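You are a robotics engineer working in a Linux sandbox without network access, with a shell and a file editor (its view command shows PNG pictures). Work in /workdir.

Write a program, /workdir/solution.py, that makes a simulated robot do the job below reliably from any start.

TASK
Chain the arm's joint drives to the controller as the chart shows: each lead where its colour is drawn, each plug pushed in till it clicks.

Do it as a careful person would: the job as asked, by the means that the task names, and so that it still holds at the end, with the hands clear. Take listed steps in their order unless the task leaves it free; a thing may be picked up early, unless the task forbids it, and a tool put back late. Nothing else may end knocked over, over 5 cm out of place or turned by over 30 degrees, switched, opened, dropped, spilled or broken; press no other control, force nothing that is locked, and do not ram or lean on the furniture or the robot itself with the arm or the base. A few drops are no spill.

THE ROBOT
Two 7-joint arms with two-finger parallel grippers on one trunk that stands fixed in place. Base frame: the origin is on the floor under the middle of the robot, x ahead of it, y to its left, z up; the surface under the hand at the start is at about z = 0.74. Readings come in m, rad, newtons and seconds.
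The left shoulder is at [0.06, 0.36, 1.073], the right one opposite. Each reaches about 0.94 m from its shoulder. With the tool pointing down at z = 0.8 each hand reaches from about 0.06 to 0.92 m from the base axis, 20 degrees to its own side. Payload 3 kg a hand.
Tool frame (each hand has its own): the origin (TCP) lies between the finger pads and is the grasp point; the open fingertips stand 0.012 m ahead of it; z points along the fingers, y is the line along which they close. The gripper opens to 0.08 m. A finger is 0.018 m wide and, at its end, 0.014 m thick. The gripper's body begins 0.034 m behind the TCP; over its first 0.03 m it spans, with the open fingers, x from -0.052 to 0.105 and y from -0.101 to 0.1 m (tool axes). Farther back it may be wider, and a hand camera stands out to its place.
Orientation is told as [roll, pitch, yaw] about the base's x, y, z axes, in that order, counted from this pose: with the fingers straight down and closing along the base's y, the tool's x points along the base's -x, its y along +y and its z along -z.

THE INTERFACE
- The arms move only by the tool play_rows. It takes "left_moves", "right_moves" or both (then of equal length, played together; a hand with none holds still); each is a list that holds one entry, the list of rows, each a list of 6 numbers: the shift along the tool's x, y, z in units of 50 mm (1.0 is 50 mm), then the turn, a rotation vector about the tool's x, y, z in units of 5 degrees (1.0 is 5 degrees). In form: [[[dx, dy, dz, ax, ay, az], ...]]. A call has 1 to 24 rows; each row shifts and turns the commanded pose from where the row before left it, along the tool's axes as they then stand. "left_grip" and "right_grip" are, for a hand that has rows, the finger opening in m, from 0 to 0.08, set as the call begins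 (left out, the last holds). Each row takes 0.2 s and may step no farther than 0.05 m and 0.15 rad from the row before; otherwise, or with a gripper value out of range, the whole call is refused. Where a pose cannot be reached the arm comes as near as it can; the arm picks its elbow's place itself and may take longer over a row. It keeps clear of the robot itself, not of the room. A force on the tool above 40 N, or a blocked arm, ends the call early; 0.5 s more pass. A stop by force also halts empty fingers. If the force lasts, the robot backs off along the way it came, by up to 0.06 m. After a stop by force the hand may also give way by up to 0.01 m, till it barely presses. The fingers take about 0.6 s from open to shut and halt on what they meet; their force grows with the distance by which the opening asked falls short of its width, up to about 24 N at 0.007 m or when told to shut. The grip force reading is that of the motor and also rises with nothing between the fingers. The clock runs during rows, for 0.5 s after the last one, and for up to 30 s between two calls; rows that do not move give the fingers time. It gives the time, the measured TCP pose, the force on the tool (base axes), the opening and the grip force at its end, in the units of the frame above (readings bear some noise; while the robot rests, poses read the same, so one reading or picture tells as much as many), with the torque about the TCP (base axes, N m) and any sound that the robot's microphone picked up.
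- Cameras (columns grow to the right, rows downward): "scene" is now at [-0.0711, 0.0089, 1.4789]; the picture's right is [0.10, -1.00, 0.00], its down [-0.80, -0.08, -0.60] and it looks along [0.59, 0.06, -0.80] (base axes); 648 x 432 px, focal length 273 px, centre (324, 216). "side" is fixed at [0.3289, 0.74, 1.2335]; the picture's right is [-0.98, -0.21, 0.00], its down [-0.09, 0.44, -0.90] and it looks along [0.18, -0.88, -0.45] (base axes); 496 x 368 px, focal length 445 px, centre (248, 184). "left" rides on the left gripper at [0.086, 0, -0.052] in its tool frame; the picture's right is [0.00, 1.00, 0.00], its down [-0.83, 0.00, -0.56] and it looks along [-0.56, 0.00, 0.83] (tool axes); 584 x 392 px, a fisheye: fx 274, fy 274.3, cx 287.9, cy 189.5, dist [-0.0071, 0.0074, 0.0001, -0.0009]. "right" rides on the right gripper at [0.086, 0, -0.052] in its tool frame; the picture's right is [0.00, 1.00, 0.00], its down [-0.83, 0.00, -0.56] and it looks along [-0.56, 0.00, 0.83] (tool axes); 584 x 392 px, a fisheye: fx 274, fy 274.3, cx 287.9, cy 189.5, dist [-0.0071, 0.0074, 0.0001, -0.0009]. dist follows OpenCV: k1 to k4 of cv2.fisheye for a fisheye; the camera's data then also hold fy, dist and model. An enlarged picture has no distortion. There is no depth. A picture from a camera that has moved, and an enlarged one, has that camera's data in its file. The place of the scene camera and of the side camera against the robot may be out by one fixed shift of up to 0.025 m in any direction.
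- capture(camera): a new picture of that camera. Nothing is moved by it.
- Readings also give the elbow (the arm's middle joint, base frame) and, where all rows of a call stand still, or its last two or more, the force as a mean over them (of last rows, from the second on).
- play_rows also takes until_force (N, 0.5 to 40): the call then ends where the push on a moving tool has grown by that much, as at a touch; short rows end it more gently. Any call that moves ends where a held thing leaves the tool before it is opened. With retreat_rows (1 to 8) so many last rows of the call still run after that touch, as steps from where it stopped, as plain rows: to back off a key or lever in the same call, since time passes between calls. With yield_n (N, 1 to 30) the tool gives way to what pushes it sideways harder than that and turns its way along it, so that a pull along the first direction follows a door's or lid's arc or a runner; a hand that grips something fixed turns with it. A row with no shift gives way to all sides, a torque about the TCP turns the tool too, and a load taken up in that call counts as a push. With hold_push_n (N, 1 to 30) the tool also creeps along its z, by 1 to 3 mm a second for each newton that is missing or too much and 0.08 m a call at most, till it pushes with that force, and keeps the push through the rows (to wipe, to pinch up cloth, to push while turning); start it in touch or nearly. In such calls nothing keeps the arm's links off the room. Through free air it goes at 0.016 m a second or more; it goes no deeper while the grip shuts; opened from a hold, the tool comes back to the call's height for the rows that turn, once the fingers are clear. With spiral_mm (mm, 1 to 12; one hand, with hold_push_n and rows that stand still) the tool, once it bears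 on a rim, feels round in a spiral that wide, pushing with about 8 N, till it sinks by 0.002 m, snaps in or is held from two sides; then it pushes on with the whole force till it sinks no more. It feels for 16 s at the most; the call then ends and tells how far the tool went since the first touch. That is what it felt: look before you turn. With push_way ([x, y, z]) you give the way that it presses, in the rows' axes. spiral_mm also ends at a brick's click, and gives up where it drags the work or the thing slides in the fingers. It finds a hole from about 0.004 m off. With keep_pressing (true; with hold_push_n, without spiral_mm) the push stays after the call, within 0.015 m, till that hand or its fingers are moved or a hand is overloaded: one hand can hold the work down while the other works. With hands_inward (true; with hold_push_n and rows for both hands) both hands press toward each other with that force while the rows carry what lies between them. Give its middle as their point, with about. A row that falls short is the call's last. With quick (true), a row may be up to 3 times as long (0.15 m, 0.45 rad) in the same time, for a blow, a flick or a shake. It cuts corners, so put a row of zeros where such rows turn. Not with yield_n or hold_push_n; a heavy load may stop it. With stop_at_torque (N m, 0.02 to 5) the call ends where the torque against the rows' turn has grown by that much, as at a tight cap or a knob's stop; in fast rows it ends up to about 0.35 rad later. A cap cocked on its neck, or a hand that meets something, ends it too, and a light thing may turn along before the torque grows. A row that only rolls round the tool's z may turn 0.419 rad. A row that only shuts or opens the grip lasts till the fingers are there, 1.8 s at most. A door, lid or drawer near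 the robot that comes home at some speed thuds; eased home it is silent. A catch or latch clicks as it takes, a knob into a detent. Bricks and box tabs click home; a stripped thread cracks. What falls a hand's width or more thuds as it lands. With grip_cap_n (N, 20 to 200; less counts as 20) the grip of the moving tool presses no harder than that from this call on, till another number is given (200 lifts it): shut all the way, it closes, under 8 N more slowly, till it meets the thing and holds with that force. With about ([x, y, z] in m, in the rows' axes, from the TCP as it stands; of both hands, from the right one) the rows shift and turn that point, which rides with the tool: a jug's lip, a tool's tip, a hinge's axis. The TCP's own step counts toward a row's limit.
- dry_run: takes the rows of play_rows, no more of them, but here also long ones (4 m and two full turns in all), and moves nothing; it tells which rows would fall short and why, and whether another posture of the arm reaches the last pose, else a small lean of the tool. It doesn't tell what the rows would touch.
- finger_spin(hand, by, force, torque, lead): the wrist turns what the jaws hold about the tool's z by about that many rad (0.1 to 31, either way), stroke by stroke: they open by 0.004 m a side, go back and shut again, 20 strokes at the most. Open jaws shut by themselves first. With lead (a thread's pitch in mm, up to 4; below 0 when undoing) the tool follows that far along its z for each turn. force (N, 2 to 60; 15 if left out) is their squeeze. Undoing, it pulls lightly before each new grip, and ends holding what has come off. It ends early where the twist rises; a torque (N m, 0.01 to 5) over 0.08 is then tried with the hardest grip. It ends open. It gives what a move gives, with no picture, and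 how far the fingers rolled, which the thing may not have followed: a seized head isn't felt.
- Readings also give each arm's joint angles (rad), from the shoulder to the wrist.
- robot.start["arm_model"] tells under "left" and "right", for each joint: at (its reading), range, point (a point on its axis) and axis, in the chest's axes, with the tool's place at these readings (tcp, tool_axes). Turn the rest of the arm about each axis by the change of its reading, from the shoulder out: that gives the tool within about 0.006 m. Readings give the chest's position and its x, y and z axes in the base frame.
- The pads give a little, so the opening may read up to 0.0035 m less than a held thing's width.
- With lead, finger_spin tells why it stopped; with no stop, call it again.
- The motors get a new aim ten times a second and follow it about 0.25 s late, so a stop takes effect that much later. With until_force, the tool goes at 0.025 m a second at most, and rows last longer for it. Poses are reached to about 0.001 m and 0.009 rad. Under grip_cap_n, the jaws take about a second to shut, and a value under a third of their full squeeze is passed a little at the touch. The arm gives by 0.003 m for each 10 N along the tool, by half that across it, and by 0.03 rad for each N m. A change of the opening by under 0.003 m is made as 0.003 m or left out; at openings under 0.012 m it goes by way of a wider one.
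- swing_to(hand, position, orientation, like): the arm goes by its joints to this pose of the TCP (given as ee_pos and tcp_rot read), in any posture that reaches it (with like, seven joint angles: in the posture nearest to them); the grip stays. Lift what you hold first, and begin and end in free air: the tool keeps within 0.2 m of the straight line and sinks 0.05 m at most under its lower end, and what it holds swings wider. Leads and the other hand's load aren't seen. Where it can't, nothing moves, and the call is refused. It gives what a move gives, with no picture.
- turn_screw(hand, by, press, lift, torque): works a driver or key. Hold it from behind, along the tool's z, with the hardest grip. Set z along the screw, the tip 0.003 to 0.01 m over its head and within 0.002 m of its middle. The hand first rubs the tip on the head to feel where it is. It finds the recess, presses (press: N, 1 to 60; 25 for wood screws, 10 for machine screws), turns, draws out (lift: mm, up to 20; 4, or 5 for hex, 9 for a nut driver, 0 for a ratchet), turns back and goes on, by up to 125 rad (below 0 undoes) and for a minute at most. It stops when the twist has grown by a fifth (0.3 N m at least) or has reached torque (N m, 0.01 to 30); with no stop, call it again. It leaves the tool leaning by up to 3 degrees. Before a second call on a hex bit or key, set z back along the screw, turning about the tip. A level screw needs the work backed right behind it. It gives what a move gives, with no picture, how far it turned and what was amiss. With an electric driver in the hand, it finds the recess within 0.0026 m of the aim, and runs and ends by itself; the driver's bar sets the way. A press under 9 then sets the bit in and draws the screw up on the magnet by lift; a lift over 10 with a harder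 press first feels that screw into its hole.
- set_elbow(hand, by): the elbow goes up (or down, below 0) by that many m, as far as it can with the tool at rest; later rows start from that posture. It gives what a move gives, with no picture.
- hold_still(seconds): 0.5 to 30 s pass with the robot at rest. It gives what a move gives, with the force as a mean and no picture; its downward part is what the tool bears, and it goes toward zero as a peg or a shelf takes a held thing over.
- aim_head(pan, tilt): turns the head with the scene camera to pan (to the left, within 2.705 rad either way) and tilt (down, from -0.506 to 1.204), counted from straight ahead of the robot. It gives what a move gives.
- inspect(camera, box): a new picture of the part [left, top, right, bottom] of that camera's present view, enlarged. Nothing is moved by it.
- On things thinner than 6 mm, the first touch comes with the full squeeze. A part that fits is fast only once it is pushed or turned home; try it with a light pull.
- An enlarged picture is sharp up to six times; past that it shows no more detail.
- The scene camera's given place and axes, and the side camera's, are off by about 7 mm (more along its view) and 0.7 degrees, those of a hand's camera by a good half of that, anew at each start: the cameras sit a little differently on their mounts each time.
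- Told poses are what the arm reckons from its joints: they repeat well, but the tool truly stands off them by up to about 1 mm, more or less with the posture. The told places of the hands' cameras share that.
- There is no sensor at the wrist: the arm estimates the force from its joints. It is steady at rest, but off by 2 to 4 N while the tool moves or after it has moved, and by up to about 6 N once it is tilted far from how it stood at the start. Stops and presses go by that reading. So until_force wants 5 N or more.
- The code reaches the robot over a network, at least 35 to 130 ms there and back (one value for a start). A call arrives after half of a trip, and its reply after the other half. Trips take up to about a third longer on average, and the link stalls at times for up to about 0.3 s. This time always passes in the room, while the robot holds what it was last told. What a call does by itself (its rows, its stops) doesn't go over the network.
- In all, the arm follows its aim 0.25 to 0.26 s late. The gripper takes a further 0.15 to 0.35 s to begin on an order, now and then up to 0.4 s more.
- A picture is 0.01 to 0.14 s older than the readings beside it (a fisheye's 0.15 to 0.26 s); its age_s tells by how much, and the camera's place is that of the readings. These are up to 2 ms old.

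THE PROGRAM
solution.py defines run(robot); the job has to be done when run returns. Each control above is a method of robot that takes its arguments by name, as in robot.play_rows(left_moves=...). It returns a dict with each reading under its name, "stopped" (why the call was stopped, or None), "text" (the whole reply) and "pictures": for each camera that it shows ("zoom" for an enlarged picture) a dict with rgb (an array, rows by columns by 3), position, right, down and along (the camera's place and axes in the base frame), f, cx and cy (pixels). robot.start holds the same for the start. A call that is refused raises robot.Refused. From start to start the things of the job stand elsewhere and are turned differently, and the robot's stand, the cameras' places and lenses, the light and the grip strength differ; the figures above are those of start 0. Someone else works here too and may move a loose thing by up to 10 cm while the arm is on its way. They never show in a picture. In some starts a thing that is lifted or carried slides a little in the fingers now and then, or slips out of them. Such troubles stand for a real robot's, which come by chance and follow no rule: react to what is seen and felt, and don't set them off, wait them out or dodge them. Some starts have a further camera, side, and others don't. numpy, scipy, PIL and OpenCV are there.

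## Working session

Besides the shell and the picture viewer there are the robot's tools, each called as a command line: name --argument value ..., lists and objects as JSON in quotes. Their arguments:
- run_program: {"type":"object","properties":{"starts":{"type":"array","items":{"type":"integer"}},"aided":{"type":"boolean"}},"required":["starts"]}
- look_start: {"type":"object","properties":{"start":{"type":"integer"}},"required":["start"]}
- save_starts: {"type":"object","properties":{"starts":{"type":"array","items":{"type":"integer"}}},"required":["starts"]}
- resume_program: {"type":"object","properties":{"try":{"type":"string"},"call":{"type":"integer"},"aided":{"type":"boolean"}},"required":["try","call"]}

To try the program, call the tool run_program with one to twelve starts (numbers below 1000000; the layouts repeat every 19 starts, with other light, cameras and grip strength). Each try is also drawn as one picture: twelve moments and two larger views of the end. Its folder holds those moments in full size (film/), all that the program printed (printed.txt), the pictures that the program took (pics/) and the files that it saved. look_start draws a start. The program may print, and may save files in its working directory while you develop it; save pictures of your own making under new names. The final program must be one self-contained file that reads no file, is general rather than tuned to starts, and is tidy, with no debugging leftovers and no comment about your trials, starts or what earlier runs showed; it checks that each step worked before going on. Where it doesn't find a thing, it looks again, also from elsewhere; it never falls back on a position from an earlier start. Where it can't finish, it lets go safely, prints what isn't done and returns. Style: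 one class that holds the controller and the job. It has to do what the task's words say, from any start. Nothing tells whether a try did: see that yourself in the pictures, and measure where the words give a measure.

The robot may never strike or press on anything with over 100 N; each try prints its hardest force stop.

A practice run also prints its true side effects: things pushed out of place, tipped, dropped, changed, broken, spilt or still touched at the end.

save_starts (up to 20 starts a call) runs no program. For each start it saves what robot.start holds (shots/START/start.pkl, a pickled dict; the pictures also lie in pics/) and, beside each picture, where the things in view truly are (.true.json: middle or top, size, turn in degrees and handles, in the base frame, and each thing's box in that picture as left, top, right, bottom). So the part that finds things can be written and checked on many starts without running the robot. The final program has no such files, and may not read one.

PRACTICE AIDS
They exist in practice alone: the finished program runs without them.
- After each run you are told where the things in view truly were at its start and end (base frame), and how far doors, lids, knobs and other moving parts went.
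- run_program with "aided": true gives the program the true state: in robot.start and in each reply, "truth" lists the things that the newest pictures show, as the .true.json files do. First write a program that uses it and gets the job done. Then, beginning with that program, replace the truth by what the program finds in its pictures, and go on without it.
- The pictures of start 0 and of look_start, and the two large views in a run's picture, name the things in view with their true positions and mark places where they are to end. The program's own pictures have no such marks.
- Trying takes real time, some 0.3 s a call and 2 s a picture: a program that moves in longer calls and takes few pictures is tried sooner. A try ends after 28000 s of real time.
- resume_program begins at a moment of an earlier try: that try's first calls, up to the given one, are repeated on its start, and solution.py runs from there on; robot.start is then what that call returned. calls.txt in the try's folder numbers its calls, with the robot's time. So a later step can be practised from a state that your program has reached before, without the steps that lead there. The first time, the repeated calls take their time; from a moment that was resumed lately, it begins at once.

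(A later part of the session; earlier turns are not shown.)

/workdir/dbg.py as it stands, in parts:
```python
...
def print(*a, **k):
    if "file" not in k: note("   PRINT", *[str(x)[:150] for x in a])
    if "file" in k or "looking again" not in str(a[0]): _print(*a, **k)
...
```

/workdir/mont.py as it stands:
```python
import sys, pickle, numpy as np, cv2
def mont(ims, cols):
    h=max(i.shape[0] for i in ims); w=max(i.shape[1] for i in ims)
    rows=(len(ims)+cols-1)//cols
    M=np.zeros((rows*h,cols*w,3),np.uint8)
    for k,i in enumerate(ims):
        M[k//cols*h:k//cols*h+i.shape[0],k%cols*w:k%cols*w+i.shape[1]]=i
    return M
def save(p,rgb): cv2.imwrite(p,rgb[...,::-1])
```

View /workdir/view/ends.png

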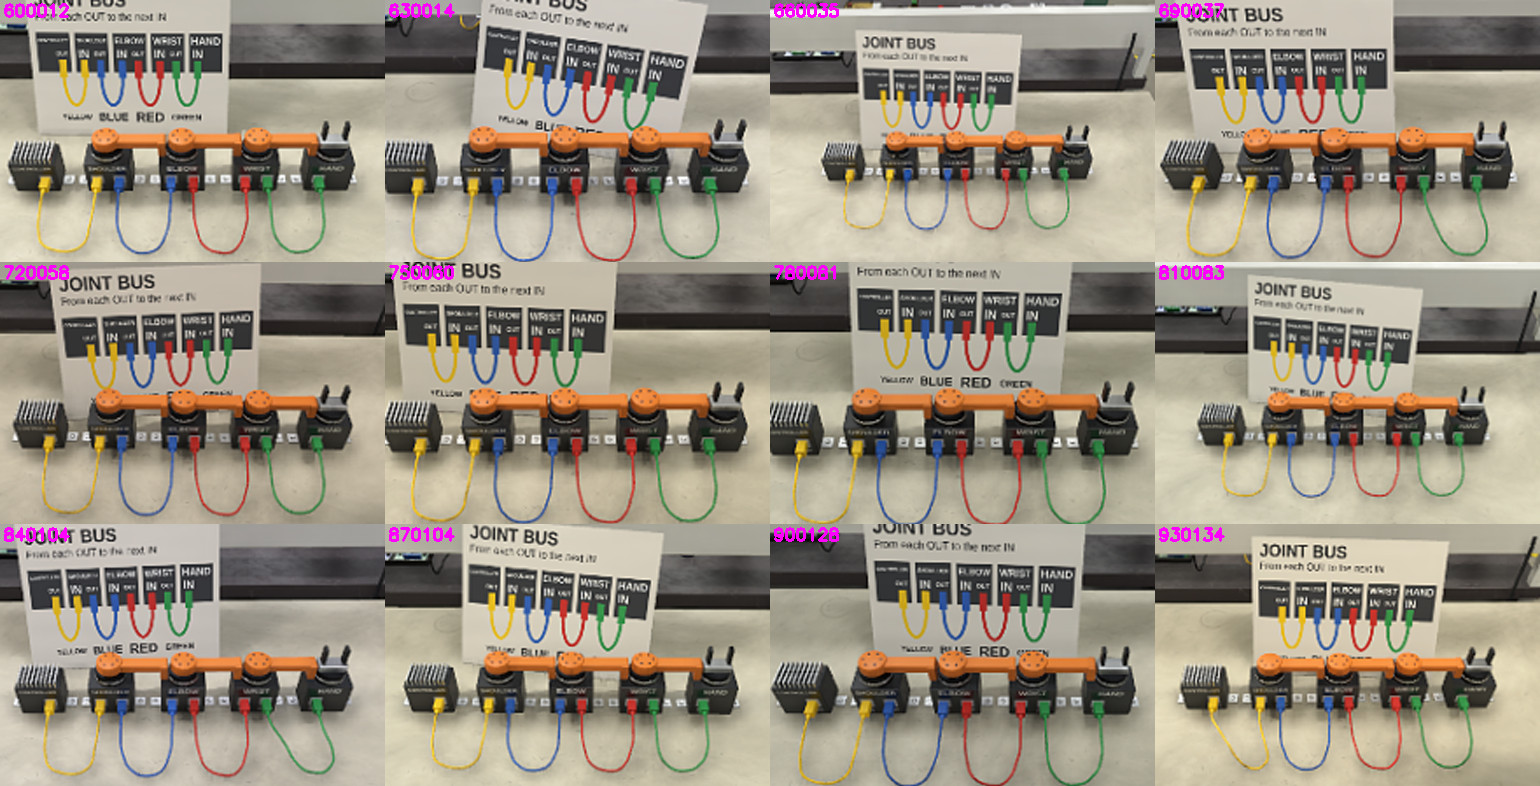

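```bash
cd /workdir && cat ends.py && grep -n -E "open\(|truth|imwrite|\.save\(|pickle|json" solution.py; python -c "import ast;t=ast.parse(open('/workdir/solution.py').read());print([ (type(n).__name__, getattr(n,'name','')) for n in t.body if isinstance(n,(ast.ClassDef,ast.FunctionDef))])"
```

```text
import glob,sys,cv2,numpy as np
from mont import mont
ims=[]
for d in sorted(glob.glob('runs/%s_*'%sys.argv[1])):
    im=cv2.imread(sorted(glob.glob(d+'/film/*.png'))[-1]); h,w=im.shape[:2]
    hsv=cv2.cvtColor(im,cv2.COLOR_BGR2HSV); m=(hsv[...,0]>7)&(hsv[...,0]<17)&(hsv[...,1]>150)&(hsv[...,2]>110)
    m[:h//4]=0; m[:,:w//5]=0; m[:,-w//5:]=0; y,x=np.median(np.argwhere(m),0).astype(int)
    c=cv2.resize(im[max(0,y-80):y+70,x-115:x+105],None,fx=1.75,fy=1.75,interpolation=cv2.INTER_CUBIC)
    cv2.putText(c,d.split('start')[1],(3,16),0,0.55,(255,0,255),2); ims.append(c)
cv2.imwrite('view/ends.png',mont(ims,4))
[('ClassDef', 'Setback'), ('ClassDef', 'Wiring'), ('FunctionDef', 'run')]
```

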